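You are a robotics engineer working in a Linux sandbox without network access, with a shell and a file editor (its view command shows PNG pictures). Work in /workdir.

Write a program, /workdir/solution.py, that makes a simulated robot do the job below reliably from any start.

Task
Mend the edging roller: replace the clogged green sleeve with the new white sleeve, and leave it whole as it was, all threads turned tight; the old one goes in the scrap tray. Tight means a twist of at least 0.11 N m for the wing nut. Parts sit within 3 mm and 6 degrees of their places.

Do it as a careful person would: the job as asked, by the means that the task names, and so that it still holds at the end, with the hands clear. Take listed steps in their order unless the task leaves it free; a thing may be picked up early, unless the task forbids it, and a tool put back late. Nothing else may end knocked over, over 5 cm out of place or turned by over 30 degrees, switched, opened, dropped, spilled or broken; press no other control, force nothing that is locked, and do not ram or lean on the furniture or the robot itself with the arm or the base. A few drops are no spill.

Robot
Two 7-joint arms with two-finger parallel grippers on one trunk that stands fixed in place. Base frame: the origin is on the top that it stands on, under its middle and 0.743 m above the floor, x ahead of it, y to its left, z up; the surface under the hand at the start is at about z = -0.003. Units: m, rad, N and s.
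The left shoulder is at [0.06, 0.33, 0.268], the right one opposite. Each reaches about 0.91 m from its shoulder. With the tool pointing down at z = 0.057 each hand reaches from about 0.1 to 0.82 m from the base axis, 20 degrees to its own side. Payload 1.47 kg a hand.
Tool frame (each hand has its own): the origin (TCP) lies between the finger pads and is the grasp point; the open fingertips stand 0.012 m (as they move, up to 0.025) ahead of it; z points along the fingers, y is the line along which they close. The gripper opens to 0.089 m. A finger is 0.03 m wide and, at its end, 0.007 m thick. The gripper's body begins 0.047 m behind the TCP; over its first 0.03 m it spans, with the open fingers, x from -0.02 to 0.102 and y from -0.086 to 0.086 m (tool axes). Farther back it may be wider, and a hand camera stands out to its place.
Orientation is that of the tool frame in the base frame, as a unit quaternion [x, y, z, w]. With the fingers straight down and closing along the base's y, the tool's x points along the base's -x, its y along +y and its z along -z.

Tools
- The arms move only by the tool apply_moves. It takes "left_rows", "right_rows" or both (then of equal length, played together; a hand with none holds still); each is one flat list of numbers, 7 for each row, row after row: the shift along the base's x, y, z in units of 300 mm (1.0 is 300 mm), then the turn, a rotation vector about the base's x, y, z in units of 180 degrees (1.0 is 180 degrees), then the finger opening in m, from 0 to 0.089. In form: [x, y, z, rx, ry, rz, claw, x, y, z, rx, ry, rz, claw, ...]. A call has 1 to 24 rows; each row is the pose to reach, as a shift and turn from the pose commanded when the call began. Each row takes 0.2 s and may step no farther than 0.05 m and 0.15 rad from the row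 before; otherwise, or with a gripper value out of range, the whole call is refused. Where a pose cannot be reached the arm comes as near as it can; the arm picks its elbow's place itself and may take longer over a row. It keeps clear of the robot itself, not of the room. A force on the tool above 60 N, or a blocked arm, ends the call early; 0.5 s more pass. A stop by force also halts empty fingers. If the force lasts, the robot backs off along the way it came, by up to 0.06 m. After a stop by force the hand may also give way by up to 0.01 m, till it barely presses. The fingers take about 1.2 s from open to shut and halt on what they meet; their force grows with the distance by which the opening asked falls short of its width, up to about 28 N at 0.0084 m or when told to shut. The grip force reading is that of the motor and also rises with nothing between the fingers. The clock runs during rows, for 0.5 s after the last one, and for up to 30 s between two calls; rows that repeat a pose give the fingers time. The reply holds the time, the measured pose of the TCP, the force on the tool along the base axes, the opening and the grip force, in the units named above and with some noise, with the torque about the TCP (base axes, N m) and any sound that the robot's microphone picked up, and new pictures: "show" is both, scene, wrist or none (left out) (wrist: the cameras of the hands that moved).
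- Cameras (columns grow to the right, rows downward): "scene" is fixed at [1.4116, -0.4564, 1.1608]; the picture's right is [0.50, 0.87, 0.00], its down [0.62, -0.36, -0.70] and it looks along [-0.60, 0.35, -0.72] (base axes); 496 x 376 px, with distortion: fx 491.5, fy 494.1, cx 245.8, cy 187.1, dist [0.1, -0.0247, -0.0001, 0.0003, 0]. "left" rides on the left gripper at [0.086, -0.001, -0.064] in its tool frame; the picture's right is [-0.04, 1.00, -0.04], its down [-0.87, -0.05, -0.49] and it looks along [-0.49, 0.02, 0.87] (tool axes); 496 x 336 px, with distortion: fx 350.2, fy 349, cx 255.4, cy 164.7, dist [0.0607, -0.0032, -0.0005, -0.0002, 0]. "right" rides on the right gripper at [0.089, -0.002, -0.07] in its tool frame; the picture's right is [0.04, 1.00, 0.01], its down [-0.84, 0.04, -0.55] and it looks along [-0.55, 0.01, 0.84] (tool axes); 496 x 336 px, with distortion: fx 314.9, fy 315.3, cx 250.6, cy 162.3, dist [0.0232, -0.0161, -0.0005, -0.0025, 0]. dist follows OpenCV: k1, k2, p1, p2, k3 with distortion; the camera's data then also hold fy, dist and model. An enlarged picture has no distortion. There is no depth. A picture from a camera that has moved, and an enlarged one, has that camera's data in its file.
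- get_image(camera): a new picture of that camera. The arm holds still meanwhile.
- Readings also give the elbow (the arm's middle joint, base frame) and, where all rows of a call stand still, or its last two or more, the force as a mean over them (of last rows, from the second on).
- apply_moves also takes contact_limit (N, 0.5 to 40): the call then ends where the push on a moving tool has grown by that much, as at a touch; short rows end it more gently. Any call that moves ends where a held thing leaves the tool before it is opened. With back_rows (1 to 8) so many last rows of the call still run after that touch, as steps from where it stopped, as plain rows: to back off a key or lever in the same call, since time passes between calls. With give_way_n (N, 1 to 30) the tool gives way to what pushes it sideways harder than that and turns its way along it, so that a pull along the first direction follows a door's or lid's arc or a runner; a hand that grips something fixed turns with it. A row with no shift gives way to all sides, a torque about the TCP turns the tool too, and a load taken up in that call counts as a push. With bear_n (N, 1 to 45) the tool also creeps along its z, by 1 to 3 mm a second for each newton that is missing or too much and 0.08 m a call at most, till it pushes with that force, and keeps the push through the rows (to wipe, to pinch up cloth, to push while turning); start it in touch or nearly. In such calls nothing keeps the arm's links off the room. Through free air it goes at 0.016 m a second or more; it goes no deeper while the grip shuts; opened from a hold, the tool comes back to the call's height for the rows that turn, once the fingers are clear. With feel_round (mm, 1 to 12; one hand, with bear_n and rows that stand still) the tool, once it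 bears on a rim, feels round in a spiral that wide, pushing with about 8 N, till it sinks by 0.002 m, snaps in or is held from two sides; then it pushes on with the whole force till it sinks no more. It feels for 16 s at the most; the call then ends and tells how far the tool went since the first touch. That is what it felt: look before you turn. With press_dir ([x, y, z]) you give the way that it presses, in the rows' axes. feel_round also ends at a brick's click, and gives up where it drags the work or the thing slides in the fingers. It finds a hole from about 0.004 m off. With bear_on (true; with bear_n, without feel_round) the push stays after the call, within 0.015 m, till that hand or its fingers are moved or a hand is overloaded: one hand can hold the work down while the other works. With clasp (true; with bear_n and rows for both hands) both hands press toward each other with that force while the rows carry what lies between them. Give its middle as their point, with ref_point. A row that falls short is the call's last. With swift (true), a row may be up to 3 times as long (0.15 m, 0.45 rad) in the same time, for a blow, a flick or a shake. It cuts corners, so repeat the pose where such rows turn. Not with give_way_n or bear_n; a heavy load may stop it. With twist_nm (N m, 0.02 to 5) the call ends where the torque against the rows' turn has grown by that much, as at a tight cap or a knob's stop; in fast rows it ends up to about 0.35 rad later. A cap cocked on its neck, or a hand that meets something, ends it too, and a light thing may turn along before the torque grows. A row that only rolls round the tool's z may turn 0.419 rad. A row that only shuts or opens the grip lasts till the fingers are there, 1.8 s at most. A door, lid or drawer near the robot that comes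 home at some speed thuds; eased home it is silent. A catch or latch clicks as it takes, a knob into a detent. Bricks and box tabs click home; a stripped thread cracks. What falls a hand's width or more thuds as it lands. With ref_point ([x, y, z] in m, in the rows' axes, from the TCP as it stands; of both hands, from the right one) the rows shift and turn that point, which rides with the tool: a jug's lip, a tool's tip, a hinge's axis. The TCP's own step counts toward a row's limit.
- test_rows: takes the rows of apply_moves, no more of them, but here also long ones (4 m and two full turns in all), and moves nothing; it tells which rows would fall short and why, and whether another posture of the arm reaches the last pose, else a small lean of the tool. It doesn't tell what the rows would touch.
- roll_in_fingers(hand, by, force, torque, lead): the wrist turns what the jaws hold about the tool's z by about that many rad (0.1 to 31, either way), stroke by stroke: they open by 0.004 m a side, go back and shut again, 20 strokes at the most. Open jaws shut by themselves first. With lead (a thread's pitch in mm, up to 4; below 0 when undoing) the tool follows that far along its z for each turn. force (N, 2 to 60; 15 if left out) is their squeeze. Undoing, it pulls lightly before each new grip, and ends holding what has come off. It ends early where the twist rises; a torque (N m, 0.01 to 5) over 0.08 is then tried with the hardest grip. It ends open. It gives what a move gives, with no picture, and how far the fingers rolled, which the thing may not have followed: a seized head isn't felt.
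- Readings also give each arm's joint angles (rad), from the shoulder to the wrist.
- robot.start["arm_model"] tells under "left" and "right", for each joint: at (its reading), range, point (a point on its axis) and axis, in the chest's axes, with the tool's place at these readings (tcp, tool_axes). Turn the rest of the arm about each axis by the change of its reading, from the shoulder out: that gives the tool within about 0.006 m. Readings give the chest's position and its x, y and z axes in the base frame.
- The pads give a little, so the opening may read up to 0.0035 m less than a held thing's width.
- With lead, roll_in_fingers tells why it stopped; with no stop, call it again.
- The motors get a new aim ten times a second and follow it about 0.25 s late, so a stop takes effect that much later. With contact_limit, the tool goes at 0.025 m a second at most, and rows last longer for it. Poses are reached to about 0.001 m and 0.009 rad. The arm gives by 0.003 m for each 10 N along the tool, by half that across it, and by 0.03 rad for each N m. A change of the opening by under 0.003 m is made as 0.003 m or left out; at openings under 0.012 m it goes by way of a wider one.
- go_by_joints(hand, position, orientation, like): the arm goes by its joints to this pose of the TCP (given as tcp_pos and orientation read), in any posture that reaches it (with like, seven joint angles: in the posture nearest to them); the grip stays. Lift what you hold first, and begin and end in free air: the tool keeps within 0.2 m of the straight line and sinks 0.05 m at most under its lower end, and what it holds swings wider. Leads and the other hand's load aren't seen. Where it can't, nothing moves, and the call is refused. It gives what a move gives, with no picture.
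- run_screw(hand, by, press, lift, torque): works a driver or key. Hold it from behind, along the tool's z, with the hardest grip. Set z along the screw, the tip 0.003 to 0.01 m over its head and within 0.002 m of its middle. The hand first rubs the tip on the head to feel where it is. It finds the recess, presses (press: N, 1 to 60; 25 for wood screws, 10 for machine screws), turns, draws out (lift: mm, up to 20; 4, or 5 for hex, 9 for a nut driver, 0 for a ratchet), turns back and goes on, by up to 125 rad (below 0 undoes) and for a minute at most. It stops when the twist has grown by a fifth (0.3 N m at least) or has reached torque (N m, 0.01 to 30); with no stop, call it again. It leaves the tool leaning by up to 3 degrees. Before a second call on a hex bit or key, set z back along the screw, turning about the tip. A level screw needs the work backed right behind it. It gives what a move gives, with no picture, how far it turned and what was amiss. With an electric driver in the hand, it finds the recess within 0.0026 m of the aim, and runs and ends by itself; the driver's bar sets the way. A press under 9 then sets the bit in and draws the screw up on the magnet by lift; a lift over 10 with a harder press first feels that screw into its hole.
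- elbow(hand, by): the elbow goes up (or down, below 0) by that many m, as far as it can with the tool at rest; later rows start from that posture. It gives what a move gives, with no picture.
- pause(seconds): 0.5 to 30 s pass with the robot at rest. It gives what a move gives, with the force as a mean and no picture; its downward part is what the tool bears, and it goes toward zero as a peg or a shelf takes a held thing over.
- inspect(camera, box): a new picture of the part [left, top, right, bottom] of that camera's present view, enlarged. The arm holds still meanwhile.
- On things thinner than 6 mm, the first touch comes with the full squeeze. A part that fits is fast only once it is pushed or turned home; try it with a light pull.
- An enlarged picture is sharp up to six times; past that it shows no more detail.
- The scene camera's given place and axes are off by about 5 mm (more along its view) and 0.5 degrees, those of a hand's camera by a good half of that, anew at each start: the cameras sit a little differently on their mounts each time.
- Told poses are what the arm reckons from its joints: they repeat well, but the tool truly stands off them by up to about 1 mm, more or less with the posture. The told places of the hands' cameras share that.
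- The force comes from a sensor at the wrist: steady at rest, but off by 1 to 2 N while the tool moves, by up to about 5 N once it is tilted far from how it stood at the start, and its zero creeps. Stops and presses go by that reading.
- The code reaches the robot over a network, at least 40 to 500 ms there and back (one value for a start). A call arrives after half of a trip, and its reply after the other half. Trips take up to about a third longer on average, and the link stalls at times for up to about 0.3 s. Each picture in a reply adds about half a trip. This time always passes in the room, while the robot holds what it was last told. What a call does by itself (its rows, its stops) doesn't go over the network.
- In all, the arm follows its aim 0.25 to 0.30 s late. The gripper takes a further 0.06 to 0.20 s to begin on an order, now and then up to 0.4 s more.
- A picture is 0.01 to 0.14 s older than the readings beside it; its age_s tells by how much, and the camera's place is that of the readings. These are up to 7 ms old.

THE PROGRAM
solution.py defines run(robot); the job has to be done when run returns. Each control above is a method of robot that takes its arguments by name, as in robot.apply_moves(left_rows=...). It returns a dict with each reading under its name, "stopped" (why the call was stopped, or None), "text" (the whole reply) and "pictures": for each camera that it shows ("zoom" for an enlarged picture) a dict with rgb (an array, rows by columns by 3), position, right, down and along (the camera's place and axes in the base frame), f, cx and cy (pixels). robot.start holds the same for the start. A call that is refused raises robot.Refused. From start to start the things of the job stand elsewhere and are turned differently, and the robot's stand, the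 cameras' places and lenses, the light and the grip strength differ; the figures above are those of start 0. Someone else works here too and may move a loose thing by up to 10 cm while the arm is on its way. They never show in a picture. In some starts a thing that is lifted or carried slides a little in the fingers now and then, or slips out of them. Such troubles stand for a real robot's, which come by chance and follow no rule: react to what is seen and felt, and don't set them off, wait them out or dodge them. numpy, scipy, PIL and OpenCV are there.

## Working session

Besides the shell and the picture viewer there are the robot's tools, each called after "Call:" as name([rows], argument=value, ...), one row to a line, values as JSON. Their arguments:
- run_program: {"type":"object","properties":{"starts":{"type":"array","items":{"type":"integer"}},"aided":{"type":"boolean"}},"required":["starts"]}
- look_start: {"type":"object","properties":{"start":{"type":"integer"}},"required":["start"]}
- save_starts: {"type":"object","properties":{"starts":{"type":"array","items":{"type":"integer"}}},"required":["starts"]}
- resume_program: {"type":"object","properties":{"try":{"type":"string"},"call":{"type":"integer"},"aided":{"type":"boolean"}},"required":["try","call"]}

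Start 0 reads:
time_s: 0.0
left_tcp_pos: [0.3687, 0.1321, 0.4095]
left_orientation: [0.001, 1.0, 0.0, 0.0]
left_ft_force: [0.0, 0.0, 0.0]
left_wrist_torque: [0.0, 0.0, 0.0]
left_finger_gap: 0.0889
left_finger_force: 0.0
left_joint angles: [1.0, -0.363, -0.326, 1.857, -0.115, 1.628, -2.456]
left_elbow: [0.0429, 0.387, 0.5601]
right_tcp_pos: [0.3617, -0.1505, 0.4693]
right_orientation: [0.001, 1.0, 0.0, 0.0]
right_ft_force: [0.0, 0.0, 0.0]
right_wrist_torque: [0.0, 0.0, 0.0]
right_finger_gap: 0.0889
right_finger_force: 0.0
right_joint angles: [1.183, -0.367, -0.457, 1.653, -0.164, 1.817, -2.429]
right_elbow: [0.0579, -0.3949, 0.5579]
chest position: [0.0, 0.0001, 0.2681]
chest axes: [[1.0, -0.0004, 0.0], [0.0004, 1.0, 0.0], [0.0, 0.0, 1.0]]
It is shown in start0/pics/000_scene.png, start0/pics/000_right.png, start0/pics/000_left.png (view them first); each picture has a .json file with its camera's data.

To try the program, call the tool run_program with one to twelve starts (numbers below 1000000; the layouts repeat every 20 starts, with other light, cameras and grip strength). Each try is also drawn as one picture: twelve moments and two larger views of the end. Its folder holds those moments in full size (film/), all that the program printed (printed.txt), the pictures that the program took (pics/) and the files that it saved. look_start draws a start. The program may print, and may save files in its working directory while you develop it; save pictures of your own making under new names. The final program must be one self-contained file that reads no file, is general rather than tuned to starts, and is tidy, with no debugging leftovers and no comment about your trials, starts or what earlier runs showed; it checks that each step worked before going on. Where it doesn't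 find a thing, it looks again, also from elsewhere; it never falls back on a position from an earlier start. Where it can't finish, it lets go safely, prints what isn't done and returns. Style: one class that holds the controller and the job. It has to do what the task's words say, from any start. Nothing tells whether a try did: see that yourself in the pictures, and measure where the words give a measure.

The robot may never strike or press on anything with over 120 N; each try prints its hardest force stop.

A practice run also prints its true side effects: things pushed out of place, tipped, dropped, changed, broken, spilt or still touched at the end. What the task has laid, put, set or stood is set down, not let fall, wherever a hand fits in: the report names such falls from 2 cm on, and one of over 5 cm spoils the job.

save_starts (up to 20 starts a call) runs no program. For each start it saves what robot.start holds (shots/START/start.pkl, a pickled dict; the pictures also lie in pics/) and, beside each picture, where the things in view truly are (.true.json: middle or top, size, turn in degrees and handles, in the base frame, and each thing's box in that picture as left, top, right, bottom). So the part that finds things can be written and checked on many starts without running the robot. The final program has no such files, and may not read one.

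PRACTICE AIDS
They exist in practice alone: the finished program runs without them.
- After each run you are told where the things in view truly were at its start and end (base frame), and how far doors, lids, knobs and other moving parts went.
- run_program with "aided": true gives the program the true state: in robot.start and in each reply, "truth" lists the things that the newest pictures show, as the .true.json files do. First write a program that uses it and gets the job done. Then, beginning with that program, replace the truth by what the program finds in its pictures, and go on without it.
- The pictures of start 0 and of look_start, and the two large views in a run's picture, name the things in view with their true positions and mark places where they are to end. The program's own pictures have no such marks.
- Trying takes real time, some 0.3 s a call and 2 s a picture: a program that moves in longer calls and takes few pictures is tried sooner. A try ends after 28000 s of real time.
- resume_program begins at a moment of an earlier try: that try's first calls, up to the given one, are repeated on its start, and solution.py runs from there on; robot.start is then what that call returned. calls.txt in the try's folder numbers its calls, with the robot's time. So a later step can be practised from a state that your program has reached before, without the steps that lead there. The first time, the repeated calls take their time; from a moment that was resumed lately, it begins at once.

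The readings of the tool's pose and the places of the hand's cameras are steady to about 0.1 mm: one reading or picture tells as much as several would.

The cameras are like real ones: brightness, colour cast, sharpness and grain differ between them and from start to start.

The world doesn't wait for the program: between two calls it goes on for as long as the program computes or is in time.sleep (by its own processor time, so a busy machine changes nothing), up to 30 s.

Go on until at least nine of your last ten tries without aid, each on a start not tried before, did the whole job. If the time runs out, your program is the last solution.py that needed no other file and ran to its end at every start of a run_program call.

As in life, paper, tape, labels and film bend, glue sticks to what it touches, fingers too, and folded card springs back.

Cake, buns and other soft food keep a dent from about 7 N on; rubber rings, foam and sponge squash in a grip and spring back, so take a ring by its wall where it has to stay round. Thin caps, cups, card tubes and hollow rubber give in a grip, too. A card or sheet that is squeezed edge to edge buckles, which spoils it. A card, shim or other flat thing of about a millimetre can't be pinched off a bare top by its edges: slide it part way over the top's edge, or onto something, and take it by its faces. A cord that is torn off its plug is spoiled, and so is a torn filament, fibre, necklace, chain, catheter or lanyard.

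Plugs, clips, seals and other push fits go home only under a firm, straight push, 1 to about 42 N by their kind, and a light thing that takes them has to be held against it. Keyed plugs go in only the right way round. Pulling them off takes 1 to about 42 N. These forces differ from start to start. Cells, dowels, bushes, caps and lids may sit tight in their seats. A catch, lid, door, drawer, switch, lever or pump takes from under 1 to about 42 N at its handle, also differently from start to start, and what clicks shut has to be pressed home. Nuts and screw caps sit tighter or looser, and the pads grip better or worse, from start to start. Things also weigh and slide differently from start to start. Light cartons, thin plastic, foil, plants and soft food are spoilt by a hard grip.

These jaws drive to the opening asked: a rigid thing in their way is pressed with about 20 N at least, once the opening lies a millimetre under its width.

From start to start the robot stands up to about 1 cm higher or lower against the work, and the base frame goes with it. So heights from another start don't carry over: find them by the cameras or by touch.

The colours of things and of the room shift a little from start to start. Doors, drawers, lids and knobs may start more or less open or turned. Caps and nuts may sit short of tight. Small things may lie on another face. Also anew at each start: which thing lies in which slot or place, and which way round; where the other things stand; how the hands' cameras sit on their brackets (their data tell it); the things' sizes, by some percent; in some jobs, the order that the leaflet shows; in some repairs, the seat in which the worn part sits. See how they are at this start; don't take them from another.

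```bash
cd /workdir; ls -laR . | head -50; cat start0/pics/*.json
```

```text
.:
total 16
drwxr-xr-x  4 agent agent 4096 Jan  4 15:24 .
drwxr-xr-x 22 root  root  4096 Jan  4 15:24 ..
drwxr-xr-x  2 agent agent 4096 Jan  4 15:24 pics
drwxr-xr-x  3 agent agent 4096 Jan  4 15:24 start0

./pics:
total 8
drwxr-xr-x 2 agent agent 4096 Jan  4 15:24 .
drwxr-xr-x 4 agent agent 4096 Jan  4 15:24 ..

./start0:
total 12
drwxr-xr-x 3 agent agent 4096 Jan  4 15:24 .
drwxr-xr-x 4 agent agent 4096 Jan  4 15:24 ..
drwxr-xr-x 2 agent agent 4096 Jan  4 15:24 pics

./start0/pics:
total 792
drwxr-xr-x 2 agent agent   4096 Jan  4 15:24 .
drwxr-xr-x 3 agent agent   4096 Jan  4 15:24 ..
-rw-r--r-- 1 agent agent    276 Jan  1  1970 000_left.json
-rw-r--r-- 1 agent agent 212796 Jan  1  1970 000_left.png
-rw-r--r-- 1 agent agent    277 Jan  1  1970 000_right.json
-rw-r--r-- 1 agent agent 277411 Jan  1  1970 000_right.png
-rw-r--r-- 1 agent agent    270 Jan  1  1970 000_scene.json
-rw-r--r-- 1 agent agent 296025 Jan  1  1970 000_scene.png
{"position": [0.2832, 0.1316, 0.4722], "right": [0.0363, 0.9985, 0.04], "down": [0.8707, -0.0512, 0.4892], "along": [0.4904, 0.0171, -0.8712], "f": 350.2, "cx": 255.4, "cy": 164.7, "fy": 349.0, "dist": [0.0607, -0.0032, -0.0005, -0.0002, 0], "model": "radial", "age_s": 0.021}{"position": [0.273, -0.1513, 0.5392], "right": [-0.035, 0.9993, -0.0147], "down": [0.8363, 0.0374, 0.5469], "along": [0.5471, 0.0069, -0.837], "f": 314.9, "cx": 250.6, "cy": 162.3, "fy": 315.3, "dist": [0.0232, -0.0161, -0.0005, -0.0025, 0], "model": "radial", "age_s": 0.043}{"position": [1.4116, -0.4564, 1.1608], "right": [0.4971, 0.8677, 0.0], "down": [0.623, -0.3569, -0.6961], "along": [-0.604, 0.346, -0.718], "f": 491.5, "cx": 245.8, "cy": 187.1, "fy": 494.1, "dist": [0.1, -0.0247, -0.0001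, 0.0003, 0], "model": "radial", "age_s": 0.039}
```

View /workdir/start0/pics/000_scene.png

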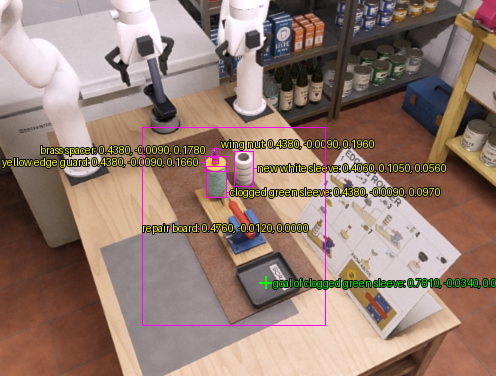

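View /workdir/start0/pics/000_right.png

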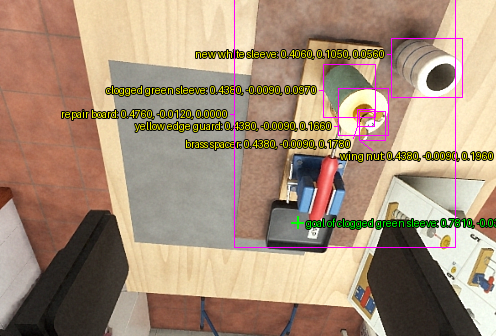

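View /workdir/start0/pics/000_left.png

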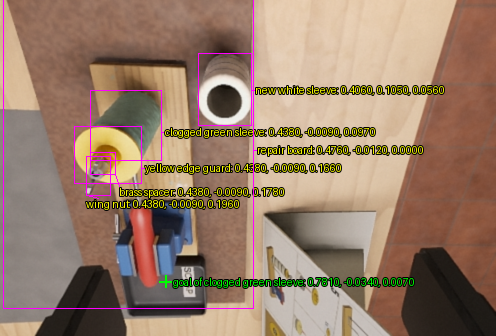

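Call:
save_starts(starts=[0,1,2,3,4,5,6,7,8,9,10,11,12,13,14,15,16,17,18,19])

```text
shots/0: start.pkl, pics/000_scene.true.json, pics/000_right.true.json, pics/000_left.true.json
shots/1: start.pkl, pics/000_scene.true.json, pics/000_right.true.json, pics/000_left.true.json
shots/2: start.pkl, pics/000_scene.true.json, pics/000_right.true.json, pics/000_left.true.json
shots/3: start.pkl, pics/000_scene.true.json, pics/000_right.true.json, pics/000_left.true.json
shots/4: start.pkl, pics/000_scene.true.json, pics/000_right.true.json, pics/000_left.true.json
shots/5: start.pkl, pics/000_scene.true.json, pics/000_right.true.json, pics/000_left.true.json
shots/6: start.pkl, pics/000_scene.true.json, pics/000_right.true.json, pics/000_left.true.json
shots/7: start.pkl, pics/000_scene.true.json, pics/000_right.true.json, pics/000_left.true.json
shots/8: start.pkl, pics/000_scene.true.json, pics/000_right.true.json, pics/000_left.true.json
shots/9: start.pkl, pics/000_scene.true.json, pics/000_right.true.json, pics/000_left.true.json
shots/10: start.pkl, pics/000_scene.true.json, pics/000_right.true.json, pics/000_left.true.json
shots/11: start.pkl, pics/000_scene.true.json, pics/000_right.true.json, pics/000_left.true.json
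shots/12: start.pkl, pics/000_scene.true.json, pics/000_right.true.json, pics/000_left.true.json
shots/13: start.pkl, pics/000_scene.true.json, pics/000_right.true.json, pics/000_left.true.json
shots/14: start.pkl, pics/000_scene.true.json, pics/000_right.true.json, pics/000_left.true.json
shots/15: start.pkl, pics/000_scene.true.json, pics/000_right.true.json, pics/000_left.true.json
shots/16: start.pkl, pics/000_scene.true.json, pics/000_right.true.json, pics/000_left.true.json
shots/17: start.pkl, pics/000_scene.true.json, pics/000_right.true.json, pics/000_left.true.json
shots/18: start.pkl, pics/000_scene.true.json, pics/000_right.true.json, pics/000_left.true.json
shots/19: start.pkl, pics/000_scene.true.json, pics/000_right.true.json, pics/000_left.true.json
```

```bash
cd /workdir; ls -R shots | head -30; cat shots/0/pics/*scene.true.json; nproc; free -g; python3 -c "import cv2, scipy, numpy; print(cv2.__version__, scipy.__version__, numpy.__version__)"; python3 --version; pip list 2>/dev/null
```

```text
shots:
0
1
10
11
12
13
14
15
16
17
18
19
2
3
4
5
6
7
8
9

shots/0:
pics
start.pkl

shots/0/pics:
000_left.json
000_left.png
000_left.true.json
{"time_s": 0.0, "things": [{"name": "new white sleeve", "centre": [0.406, 0.105, 0.056], "size": [0.058, 0.056, 0.107], "yaw": 150.0, "tilt": 0, "foot_top_z": [0.003, 0.11], "box": [234, 151, 253, 186]}, {"name": "yellow edge guard", "centre": [0.438, -0.009, 0.166], "size": [0.062, 0.062, 0.013], "yaw": -4.0, "tilt": 0, "foot_top_z": [0.16, 0.173], "box": [205, 156, 226, 171]}, {"name": "brass spacer", "centre": [0.438, -0.009, 0.178], "size": [0.019, 0.018, 0.01], "yaw": -4.0, "tilt": 0, "foot_top_z": [0.173, 0.182], "box": [212, 157, 218, 163]}, {"name": "wing nut", "centre": [0.438, -0.009, 0.196], "size": [0.04, 0.015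, 0.022], "yaw": 153.0, "tilt": 0, "foot_top_z": [0.185, 0.207], "box": [212, 148, 217, 160]}, {"name": "clogged green sleeve", "centre": [0.438, -0.009, 0.097], "size": [0.058, 0.056, 0.107], "yaw": -4.0, "tilt": 0, "foot_top_z": [0.043, 0.15], "box": [206, 166, 226, 197]}, {"name": "roller scrap", "top": [0.781, -0.034, 0.007], "size": [0.12, 0.137], "yaw": -4.0}, {"name": "repair board", "centre": [0.476, -0.012, 0.0], "size": [0.744, 0.286, 0.006], "yaw": -4.0, "tilt": 0, "foot_top_z": [-0.003, 0.003], "box": [142, 127, 325, 325]}]}2
               total        used        free      shared  buff/cache   available
Mem:               3           0           3           0           0           3
Swap:              0           0           0
4.12.0 1.16.1 2.3.5
Python 3.13.15
```

```bash
cd /workdir; python3 -c "
import json,pickle
for s in range(20):
    d=json.load(open(f'shots/{s}/pics/000_scene.true.json'))
    print('start',s)
    for t in d['things']:
        print('   ',t['name'],t.get('centre',t.get('top')),t['size'],t['yaw'],t.get('foot_top_z'),t.get('tilt'))
p=pickle.load(open('shots/0/start.pkl','rb'))
for k,v in p.items():
    if k!='pictures': print(k,':',v)
print({k:(v if k!='rgb' else v.shape) for k,v in p['pictures']['scene'].items()})
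"
```

```text
start 0
    new white sleeve [0.406, 0.105, 0.056] [0.058, 0.056, 0.107] 150.0 [0.003, 0.11] 0
    yellow edge guard [0.438, -0.009, 0.166] [0.062, 0.062, 0.013] -4.0 [0.16, 0.173] 0
    brass spacer [0.438, -0.009, 0.178] [0.019, 0.018, 0.01] -4.0 [0.173, 0.182] 0
    wing nut [0.438, -0.009, 0.196] [0.04, 0.015, 0.022] 153.0 [0.185, 0.207] 0
    clogged green sleeve [0.438, -0.009, 0.097] [0.058, 0.056, 0.107] -4.0 [0.043, 0.15] 0
    roller scrap [0.781, -0.034, 0.007] [0.12, 0.137] -4.0 None None
    repair board [0.476, -0.012, 0.0] [0.744, 0.286, 0.006] -4.0 [-0.003, 0.003] 0
start 1
    new white sleeve [0.388, 0.12, 0.05] [0.053, 0.052, 0.098] 138.0 [0.001, 0.099] 0
    grey inner hub [0.527, -0.012, 0.043] [0.045, 0.043, 0.018] -5.0 [0.034, 0.052] 0
    black end plug [0.527, -0.012, 0.134] [0.045, 0.043, 0.023] -5.0 [0.123, 0.146] 0
    yellow edge guard [0.527, -0.012, 0.152] [0.057, 0.057, 0.012] -5.0 [0.146, 0.157] 0
    brass spacer [0.527, -0.012, 0.162] [0.018, 0.017, 0.009] -5.0 [0.157, 0.166] 0
    wing nut [0.527, -0.012, 0.177] [0.037, 0.014, 0.02] -5.0 [0.167, 0.187] 0
    clogged green sleeve [0.527, -0.012, 0.088] [0.053, 0.052, 0.098] -5.0 [0.038, 0.137] 0
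    roller scrap [0.856, -0.042, 0.005] [0.123, 0.148] -5.0 None None
    repair board [0.558, -0.015, -0.002] [0.729, 0.274, 0.006] -5.0 [-0.005, 0.001] 0
start 2
    new white sleeve [0.273, 0.141, 0.055] [0.054, 0.052, 0.099] 131.0 [0.006, 0.105] 0
    black end plug [0.381, 0.025, 0.14] [0.046, 0.043, 0.023] 5.0 [0.129, 0.151] 0
    yellow edge guard [0.381, 0.025, 0.157] [0.058, 0.058, 0.012] 5.0 [0.151, 0.163] 0
    brass spacer [0.381, 0.025, 0.168] [0.018, 0.017, 0.009] 5.0 [0.163, 0.172] 0
    wing nut [0.381, 0.025, 0.183] [0.037, 0.014, 0.02] 5.0 [0.173, 0.193] 0
    clogged green sleeve [0.381, 0.025, 0.093] [0.054, 0.052, 0.099] 5.0 [0.043, 0.143] 0
    roller scrap [0.706, 0.056, 0.01] [0.121, 0.149] 5.0 None None
    clamped roller frame [0.48, 0.035, 0.095] [0.298, 0.109, 0.179] 5.0 [0.006, 0.184] 0
    repair board [0.415, 0.029, 0.003] [0.712, 0.289, 0.006] 5.0 [0.0, 0.006] 0
start 3
    new white sleeve [0.294, 0.042, 0.044] [0.051, 0.05, 0.094] -135.0 [-0.003, 0.091] 0
    yellow edge guard [0.428, 0.029, 0.141] [0.055, 0.055, 0.011] 3.0 [0.135, 0.146] 0
    brass spacer [0.428, 0.029, 0.151] [0.017, 0.016, 0.008] 3.0 [0.146, 0.155] 0
    wing nut [0.428, 0.029, 0.165] [0.035, 0.013, 0.019] 3.0 [0.156, 0.175] 0
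    clogged green sleeve [0.428, 0.029, 0.079] [0.051, 0.05, 0.094] 3.0 [0.032, 0.127] 0
    roller scrap [0.749, 0.044, 0.001] [0.114, 0.141] 3.0 None None
    repair board [0.457, 0.03, -0.006] [0.713, 0.286, 0.006] 3.0 [-0.009, -0.003] 0
    clamped roller frame [0.522, 0.033, 0.081] [0.283, 0.104, 0.17] 3.0 [-0.003, 0.166] 0
start 4
    new white sleeve [0.38, 0.166, 0.052] [0.05, 0.049, 0.093] -70.0 [0.005, 0.098] 0
    black end plug [0.45, 0.044, 0.131] [0.043, 0.041, 0.021] 1.0 [0.12, 0.142] 0
    yellow edge guard [0.45, 0.044, 0.147] [0.054, 0.054, 0.011] 1.0 [0.142, 0.153] 0
    brass spacer [0.45, 0.044, 0.157] [0.017, 0.016, 0.008] 1.0 [0.153, 0.161] 0
    wing nut [0.45, 0.044, 0.173] [0.035, 0.013, 0.019] 50.0 [0.163, 0.182] 0
    clogged green sleeve [0.45, 0.044, 0.087] [0.05, 0.049, 0.093] 1.0 [0.04, 0.133] 0
    roller scrap [0.767, 0.05, 0.009] [0.114, 0.135] 1.0 None None
    clamped roller frame [0.543, 0.045, 0.089] [0.279, 0.102, 0.167] 1.0 [0.005, 0.172] 0
    repair board [0.478, 0.044, 0.002] [0.703, 0.29, 0.006] 1.0 [-0.001, 0.005] 0
start 5
    new white sleeve [0.252, 0.027, 0.051] [0.051, 0.05, 0.095] -175.0 [0.004, 0.099] 0
    black end plug [0.413, -0.002, 0.132] [0.043, 0.041, 0.022] 2.0 [0.121, 0.143] 0
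    yellow edge guard [0.413, -0.002, 0.149] [0.055, 0.055, 0.011] 2.0 [0.143, 0.154] 0
    brass spacer [0.413, -0.002, 0.159] [0.017, 0.016, 0.009] 2.0 [0.154, 0.163] 0
    wing nut [0.413, -0.002, 0.175] [0.035, 0.013, 0.019] 180.0 [0.165, 0.185] 0
    clogged green sleeve [0.413, -0.002, 0.087] [0.051, 0.05, 0.095] 2.0 [0.04, 0.135] 0
    roller scrap [0.743, 0.009, 0.008] [0.115, 0.156] 2.0 None None
    repair board [0.439, -0.001, 0.001] [0.741, 0.288, 0.006] 2.0 [-0.001, 0.004] 0
    clamped roller frame [0.507, 0.001, 0.089] [0.284, 0.104, 0.17] 2.0 [0.004, 0.174] 0
start 6
    new white sleeve [0.352, 0.025, 0.055] [0.055, 0.053, 0.101] -31.0 [0.004, 0.105] 0
    grey inner hub [0.488, -0.016, 0.048] [0.047, 0.044, 0.018] -2.0 [0.039, 0.057] 0
    black end plug [0.488, -0.016, 0.141] [0.047, 0.044, 0.023] -2.0 [0.13, 0.153] 0
    yellow edge guard [0.488, -0.016, 0.159] [0.059, 0.059, 0.012] -2.0 [0.153, 0.165] 0
    brass spacer [0.488, -0.016, 0.17] [0.018, 0.017, 0.009] -2.0 [0.165, 0.174] 0
    wing nut [0.488, -0.016, 0.188] [0.038, 0.014, 0.021] 51.0 [0.178, 0.198] 0
    clogged green sleeve [0.488, -0.016, 0.093] [0.055, 0.053, 0.101] -2.0 [0.043, 0.144] 0
    roller scrap [0.826, -0.025, 0.008] [0.12, 0.134] -2.0 None None
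    repair board [0.521, -0.016, 0.001] [0.742, 0.282, 0.006] -2.0 [-0.001, 0.004] 0
start 7
    new white sleeve [0.329, 0.144, 0.044] [0.051, 0.05, 0.095] 171.0 [-0.004, 0.091] 0
    grey inner hub [0.48, 0.028, 0.037] [0.044, 0.042, 0.017] 4.0 [0.028, 0.046] 0
    black end plug [0.48, 0.028, 0.125] [0.044, 0.042, 0.022] 4.0 [0.114, 0.136] 0
    yellow edge guard [0.48, 0.028, 0.142] [0.055, 0.055, 0.011] 4.0 [0.136, 0.147] 0
    brass spacer [0.48, 0.028, 0.152] [0.017, 0.016, 0.009] 4.0 [0.147, 0.156] 0
    wing nut [0.48, 0.028, 0.168] [0.036, 0.013, 0.019] -18.0 [0.158, 0.177] 0
    clogged green sleeve [0.48, 0.028, 0.08] [0.051, 0.05, 0.095] 4.0 [0.032, 0.127] 0
    roller scrap [0.811, 0.049, 0.0] [0.107, 0.155] 4.0 None None
    repair board [0.507, 0.029, -0.007] [0.743, 0.288, 0.006] 4.0 [-0.01, -0.004] 0
    clamped roller frame [0.575, 0.034, 0.082] [0.286, 0.105, 0.171] 4.0 [-0.004, 0.167] 0
start 8
    new white sleeve [0.357, 0.114, 0.055] [0.057, 0.055, 0.105] -15.0 [0.002, 0.107] 0
    black end plug [0.429, 0.018, 0.144] [0.048, 0.046, 0.024] 2.0 [0.132, 0.156] 0
    yellow edge guard [0.429, 0.018, 0.163] [0.061, 0.061, 0.013] 2.0 [0.156, 0.169] 0
    brass spacer [0.429, 0.018, 0.174] [0.019, 0.018, 0.009] 2.0 [0.169, 0.179] 0
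    wing nut [0.429, 0.018, 0.191] [0.039, 0.015, 0.021] 22.0 [0.181, 0.202] 0
    clogged green sleeve [0.429, 0.018, 0.094] [0.057, 0.055, 0.105] 2.0 [0.042, 0.147] 0
    roller scrap [0.763, 0.031, 0.006] [0.115, 0.136] 2.0 None None
start 9
    new white sleeve [0.441, 0.084, 0.055] [0.055, 0.054, 0.103] -31.0 [0.004, 0.106] 0
    black end plug [0.508, -0.041, 0.143] [0.047, 0.045, 0.024] -4.0 [0.131, 0.155] 0
    yellow edge guard [0.508, -0.041, 0.161] [0.06, 0.06, 0.012] -4.0 [0.155, 0.167] 0
    brass spacer [0.508, -0.041, 0.171] [0.018, 0.018, 0.009] -4.0 [0.167, 0.176] 0
    wing nut [0.508, -0.041, 0.188] [0.038, 0.014, 0.021] -50.0 [0.178, 0.199] 0
    clogged green sleeve [0.508, -0.041, 0.094] [0.055, 0.054, 0.103] -4.0 [0.043, 0.145] 0
    roller scrap [0.842, -0.062, 0.008] [0.106, 0.156] -4.0 None None
start 10
    new white sleeve [0.292, 0.072, 0.049] [0.055, 0.054, 0.102] -44.0 [-0.002, 0.1] 0
    yellow edge guard [0.4, 0.025, 0.154] [0.059, 0.059, 0.012] 5.0 [0.148, 0.16] 0
    brass spacer [0.4, 0.025, 0.165] [0.018, 0.018, 0.009] 5.0 [0.16, 0.17] 0
    wing nut [0.4, 0.025, 0.183] [0.038, 0.014, 0.021] 169.0 [0.172, 0.193] 0
    clogged green sleeve [0.4, 0.025, 0.088] [0.055, 0.054, 0.102] 5.0 [0.037, 0.139] 0
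    roller scrap [0.733, 0.052, 0.002] [0.108, 0.138] 5.0 None None
    repair board [0.435, 0.028, -0.005] [0.731, 0.279, 0.006] 5.0 [-0.008, -0.002] 0
    clamped roller frame [0.502, 0.033, 0.09] [0.307, 0.112, 0.184] 5.0 [-0.002, 0.182] 0
start 11
    new white sleeve [0.351, 0.087, 0.051] [0.055, 0.054, 0.102] 164.0 [0.0, 0.102] 0
    yellow edge guard [0.426, -0.016, 0.156] [0.059, 0.059, 0.012] -7.0 [0.15, 0.162] 0
    brass spacer [0.426, -0.016, 0.166] [0.018, 0.017, 0.009] -7.0 [0.162, 0.171] 0
    wing nut [0.426, -0.016, 0.182] [0.038, 0.014, 0.021] -7.0 [0.172, 0.193] 0
    clogged green sleeve [0.426, -0.016, 0.089] [0.055, 0.054, 0.102] -7.0 [0.039, 0.14] 0
    roller scrap [0.762, -0.055, 0.004] [0.106, 0.151] -7.0 None None
    repair board [0.459, -0.02, -0.003] [0.742, 0.287, 0.006] -7.0 [-0.006, 0.0] 0
    clamped roller frame [0.527, -0.028, 0.092] [0.306, 0.112, 0.183] -7.0 [0.0, 0.183] 0
start 12
    new white sleeve [0.401, 0.137, 0.044] [0.05, 0.049, 0.093] 166.0 [-0.003, 0.09] 0
    black end plug [0.432, 0.03, 0.123] [0.043, 0.041, 0.021] 3.0 [0.112, 0.134] 0
    yellow edge guard [0.432, 0.03, 0.139] [0.054, 0.054, 0.011] 3.0 [0.134, 0.145] 0
    brass spacer [0.432, 0.03, 0.149] [0.017, 0.016, 0.008] 3.0 [0.145, 0.153] 0
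    wing nut [0.432, 0.03, 0.164] [0.035, 0.013, 0.019] 3.0 [0.154, 0.173] 0
    clogged green sleeve [0.432, 0.03, 0.079] [0.05, 0.049, 0.093] 3.0 [0.032, 0.125] 0
    roller scrap [0.757, 0.046, 0.001] [0.119, 0.139] 3.0 None None
    repair board [0.458, 0.032, -0.005] [0.729, 0.28, 0.006] 3.0 [-0.008, -0.003] 0
    clamped roller frame [0.525, 0.035, 0.081] [0.279, 0.102, 0.167] 3.0 [-0.003, 0.165] 0
start 13
    new white sleeve [0.333, 0.147, 0.052] [0.057, 0.055, 0.105] 118.0 [-0.001, 0.105] 0
    yellow edge guard [0.418, 0.051, 0.16] [0.061, 0.061, 0.013] 5.0 [0.154, 0.167] 0
    brass spacer [0.418, 0.051, 0.171] [0.019, 0.018, 0.009] 5.0 [0.167, 0.176] 0
    wing nut [0.418, 0.051, 0.188] [0.04, 0.015, 0.021] 5.0 [0.177, 0.199] 0
    clogged green sleeve [0.418, 0.051, 0.092] [0.057, 0.055, 0.105] 5.0 [0.039, 0.145] 0
    roller scrap [0.75, 0.082, 0.004] [0.107, 0.15] 5.0 None None
start 14
    new white sleeve [0.447, 0.06, 0.043] [0.051, 0.05, 0.094] -3.0 [-0.004, 0.091] 0
    grey inner hub [0.485, -0.039, 0.037] [0.043, 0.041, 0.017] -4.0 [0.028, 0.045] 0
    black end plug [0.485, -0.039, 0.124] [0.043, 0.041, 0.022] -4.0 [0.113, 0.135] 0
    yellow edge guard [0.485, -0.039, 0.141] [0.055, 0.055, 0.011] -4.0 [0.135, 0.146] 0
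    brass spacer [0.485, -0.039, 0.151] [0.017, 0.016, 0.008] -4.0 [0.146, 0.155] 0
    wing nut [0.485, -0.039, 0.165] [0.035, 0.013, 0.019] -4.0 [0.156, 0.175] 0
    clogged green sleeve [0.485, -0.039, 0.079] [0.051, 0.05, 0.094] -4.0 [0.032, 0.126] 0
    roller scrap [0.811, -0.059, 0.0] [0.117, 0.142] -4.0 None None
    repair board [0.513, -0.041, -0.007] [0.728, 0.27, 0.006] -4.0 [-0.01, -0.004] 0
    clamped roller frame [0.58, -0.045, 0.081] [0.283, 0.104, 0.17] -4.0 [-0.004, 0.166] 0
start 15
    new white sleeve [0.291, 0.069, 0.045] [0.052, 0.05, 0.096] 41.0 [-0.003, 0.093] 0
    black end plug [0.426, 0.027, 0.127] [0.044, 0.042, 0.022] 0.0 [0.116, 0.138] 0
    yellow edge guard [0.426, 0.027, 0.144] [0.056, 0.056, 0.012] 0.0 [0.138, 0.15] 0
    brass spacer [0.426, 0.027, 0.154] [0.017, 0.016, 0.009] 0.0 [0.15, 0.158] 0
    wing nut [0.426, 0.027, 0.17] [0.036, 0.013, 0.02] 17.0 [0.16, 0.18] 0
    clogged green sleeve [0.426, 0.027, 0.082] [0.052, 0.05, 0.096] 0.0 [0.034, 0.13] 0
    roller scrap [0.761, 0.03, 0.001] [0.118, 0.138] 0.0 None None
    repair board [0.452, 0.027, -0.006] [0.752, 0.28, 0.006] 0.0 [-0.009, -0.003] 0
    clamped roller frame [0.522, 0.028, 0.084] [0.288, 0.106, 0.173] 0.0 [-0.003, 0.17] 0
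start 16
    new white sleeve [0.4, 0.146, 0.052] [0.05, 0.049, 0.092] -83.0 [0.005, 0.098] 0
    black end plug [0.466, 0.038, 0.131] [0.043, 0.04, 0.021] 3.0 [0.12, 0.141] 0
    yellow edge guard [0.466, 0.038, 0.147] [0.054, 0.054, 0.011] 3.0 [0.141, 0.152] 0
    brass spacer [0.466, 0.038, 0.156] [0.017, 0.016, 0.008] 3.0 [0.152, 0.161] 0
    wing nut [0.466, 0.038, 0.171] [0.035, 0.013, 0.019] 3.0 [0.162, 0.18] 0
    clogged green sleeve [0.466, 0.038, 0.087] [0.05, 0.049, 0.092] 3.0 [0.04, 0.133] 0
    roller scrap [0.789, 0.054, 0.009] [0.119, 0.146] 3.0 None None
    repair board [0.492, 0.039, 0.002] [0.725, 0.275, 0.006] 3.0 [-0.001, 0.005] 0
    clamped roller frame [0.558, 0.042, 0.089] [0.277, 0.102, 0.166] 3.0 [0.005, 0.172] 0
start 17
    new white sleeve [0.406, 0.145, 0.056] [0.055, 0.054, 0.102] -35.0 [0.005, 0.108] 0
    grey inner hub [0.424, 0.044, 0.049] [0.047, 0.045, 0.018] 3.0 [0.04, 0.058] 0
    black end plug [0.424, 0.044, 0.144] [0.047, 0.045, 0.024] 3.0 [0.132, 0.156] 0
    yellow edge guard [0.424, 0.044, 0.162] [0.059, 0.059, 0.012] 3.0 [0.156, 0.168] 0
    brass spacer [0.424, 0.044, 0.173] [0.018, 0.018, 0.009] 3.0 [0.168, 0.177] 0
    wing nut [0.424, 0.044, 0.189] [0.038, 0.014, 0.021] 3.0 [0.178, 0.199] 0
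    clogged green sleeve [0.424, 0.044, 0.095] [0.055, 0.054, 0.102] 3.0 [0.044, 0.146] 0
    roller scrap [0.751, 0.062, 0.009] [0.118, 0.151] 3.0 None None
start 18
    new white sleeve [0.359, 0.126, 0.045] [0.051, 0.05, 0.094] 36.0 [-0.002, 0.092] 0
    yellow edge guard [0.432, 0.011, 0.141] [0.055, 0.055, 0.011] -1.0 [0.136, 0.147] 0
    brass spacer [0.432, 0.011, 0.151] [0.017, 0.016, 0.008] -1.0 [0.147, 0.155] 0
    wing nut [0.432, 0.011, 0.166] [0.035, 0.013, 0.019] -1.0 [0.157, 0.176] 0
    clogged green sleeve [0.432, 0.011, 0.08] [0.051, 0.05, 0.094] -1.0 [0.033, 0.127] 0
    roller scrap [0.758, 0.003, 0.001] [0.115, 0.137] -1.0 None None
    repair board [0.459, 0.01, -0.005] [0.729, 0.287, 0.006] -1.0 [-0.008, -0.002] 0
    clamped roller frame [0.526, 0.008, 0.082] [0.282, 0.103, 0.169] -1.0 [-0.002, 0.167] 0
start 19
    new white sleeve [0.238, 0.141, 0.057] [0.056, 0.055, 0.104] 142.0 [0.005, 0.109] 0
    black end plug [0.411, 0.057, 0.146] [0.048, 0.045, 0.024] 6.0 [0.134, 0.157] 0
    yellow edge guard [0.411, 0.057, 0.164] [0.06, 0.06, 0.012] 6.0 [0.157, 0.17] 0
    brass spacer [0.411, 0.057, 0.175] [0.019, 0.018, 0.009] 6.0 [0.17, 0.179] 0
    wing nut [0.411, 0.057, 0.192] [0.039, 0.015, 0.021] -75.0 [0.181, 0.202] 0
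    clogged green sleeve [0.411, 0.057, 0.096] [0.056, 0.055, 0.104] 6.0 [0.044, 0.148] 0
    roller scrap [0.747, 0.094, 0.009] [0.119, 0.148] 6.0 None None
stopped : None
text : time_s: 0.0
left_tcp_pos: [0.3687, 0.1321, 0.4095]
left_orientation: [0.001, 1.0, 0.0, 0.0]
left_ft_force: [0.0, 0.0, 0.0]
left_wrist_torque: [0.0, 0.0, 0.0]
left_finger_gap: 0.0889
left_finger_force: 0.0
left_joint angles: [1.0, -0.363, -0.326, 1.857, -0.115, 1.628, -2.456]
left_elbow: [0.0429, 0.387, 0.5601]
right_tcp_pos: [0.3617, -0.1505, 0.4693]
right_orientation: [0.001, 1.0, 0.0, 0.0]
right_ft_force: [0.0, 0.0, 0.0]
right_wrist_torque: [0.0, 0.0, 0.0]
right_finger_gap: 0.0889
right_finger_force: 0.0
right_joint angles: [1.183, -0.367, -0.457, 1.653, -0.164, 1.817, -2.429]
right_elbow: [0.0579, -0.3949, 0.5579]
chest position: [0.0, 0.0001, 0.2681]
chest axes: [[1.0, -0.0004, 0.0], [0.0004, 1.0, 0.0], [0.0, 0.0, 1.0]]
time_s : 0.0
left_tcp_pos : [0.3687, 0.1321, 0.4095]
left_orientation : [0.001, 1.0, 0.0, 0.0]
left_ft_force : [0.0, 0.0, 0.0]
left_wrist_torque : [0.0, 0.0, 0.0]
left_finger_gap : 0.0889
left_finger_force : 0.0
left_joint angles : [1.0, -0.363, -0.326, 1.857, -0.115, 1.628, -2.456]
left_elbow : [0.0429, 0.387, 0.5601]
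right_tcp_pos : [0.3617, -0.1505, 0.4693]
right_orientation : [0.001, 1.0, 0.0, 0.0]
right_ft_force : [0.0, 0.0, 0.0]
right_wrist_torque : [0.0, 0.0, 0.0]
right_finger_gap : 0.0889
right_finger_force : 0.0
right_joint angles : [1.183, -0.367, -0.457, 1.653, -0.164, 1.817, -2.429]
right_elbow : [0.0579, -0.3949, 0.5579]
chest position : [0.0, 0.0001, 0.2681]
chest axes : [[1.0, -0.0004, 0.0], [0.0004, 1.0, 0.0], [0.0, 0.0, 1.0]]
arm_model : {'left': {'at': [0.99972, -0.36233, -0.32655, 1.85755, -0.11432, 1.62892, -2.45585], 'range': [[-3.05433, 3.05433], [-2.02458, 2.05949], [-3.05433, 3.05433], [-0.05236, 3.15905], [-3.05433, 3.05433], [-1.65806, 3.10669], [-3.05433, 3.05433]], 'point': [[0.06, 0.33, 0.0], [0.06, 0.33, 0.0], [0.0039, 0.4174, 0.274], [0.0432, 0.3874, 0.2916], [0.3098, 0.1803, 0.3882], [0.3098, 0.1803, 0.3882], [0.3686, 0.1322, 0.2912]], 'axis': [[0.0, 0.0, -1.0], [0.8414, 0.5405, 0.0], [0.1916, -0.2983, -0.9351], [0.6348, 0.7643, -0.1137], [-0.7722, 0.6328, -0.0576], [0.6338, 0.7735, 0.0002], [0.0002, -0.0004, 1.0]], 'slides': [False, False, False, False, False, False, False], 'tcp': [0.3685, 0.1322, 0.1414], 'tool_axes': [[-1.0, 0.0006, 0.0002], [0.0006, 1.0, 0.0004], [-0.0002, 0.0004, -1.0]]}, 'right': {'at': [1.18281, -0.36634, -0.45763, 1.65265, -0.16389, 1.81654, -2.42915], 'range': [[-3.05433, 3.05433], [-2.02458, 2.05949], [-3.05433, 3.05433], [-0.05236, 3.15905], [-3.05433, 3.05433], [-1.65806, 3.10669], [-3.05433, 3.05433]], 'point': [[0.06, -0.33, 0.0], [0.06, -0.33, 0.0], [0.0203, -0.4271, 0.2736], [0.0584, -0.3952, 0.2905], [0.3041, -0.2001, 0.4481], [0.3041, -0.2001, 0.4481], [0.3617, -0.1504, 0.3512]], 'axis': [[0.0, 0.0, 1.0], [-0.9257, 0.3783, 0.0], [-0.1355, -0.3316, 0.9337], [-0.6744, 0.7212, 0.1583], [0.7345, 0.6333, 0.2438], [-0.653, 0.7573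, 0.0001], [0.0003, 0.0004, -1.0]], 'slides': [False, False, False, False, False, False, False], 'tcp': [0.3617, -0.1503, 0.2014], 'tool_axes': [[-1.0, 0.0009, -0.0003], [0.0009, 1.0, 0.0004], [0.0003, 0.0004, -1.0]]}}
{'position': array([ 1.4116, -0.4564,  1.1608]), 'right': array([0.4971, 0.8677, 0.    ]), 'down': array([ 0.623 , -0.3569, -0.6961]), 'along': array([-0.604,  0.346, -0.718]), 'f': 491.5, 'cx': 245.8, 'cy': 187.1, 'fy': 494.1, 'dist': array([ 0.1   , -0.0247, -0.0001,  0.0003,  0.    ]), 'model': 'radial', 'age_s': 0.039, 'rgb': (376, 496, 3)}
```

```bash
cd /workdir; mkdir -p tmp; python3 -c "
import pickle,numpy as np
from PIL import Image
for cam in ['scene','left','right']:
    ims=[pickle.load(open(f'shots/{s}/start.pkl','rb'))['pictures'][cam]['rgb'] for s in range(20)]
    for h in range(2):
        sub=ims[h*10:h*10+10]+[ims[0]*0]*2
        Image.fromarray(np.vstack([np.hstack(sub[r*4:r*4+4]) for r in range(3)])).save(f'tmp/all_{cam}_{h}.png')
"
```

```text
(no output)
```

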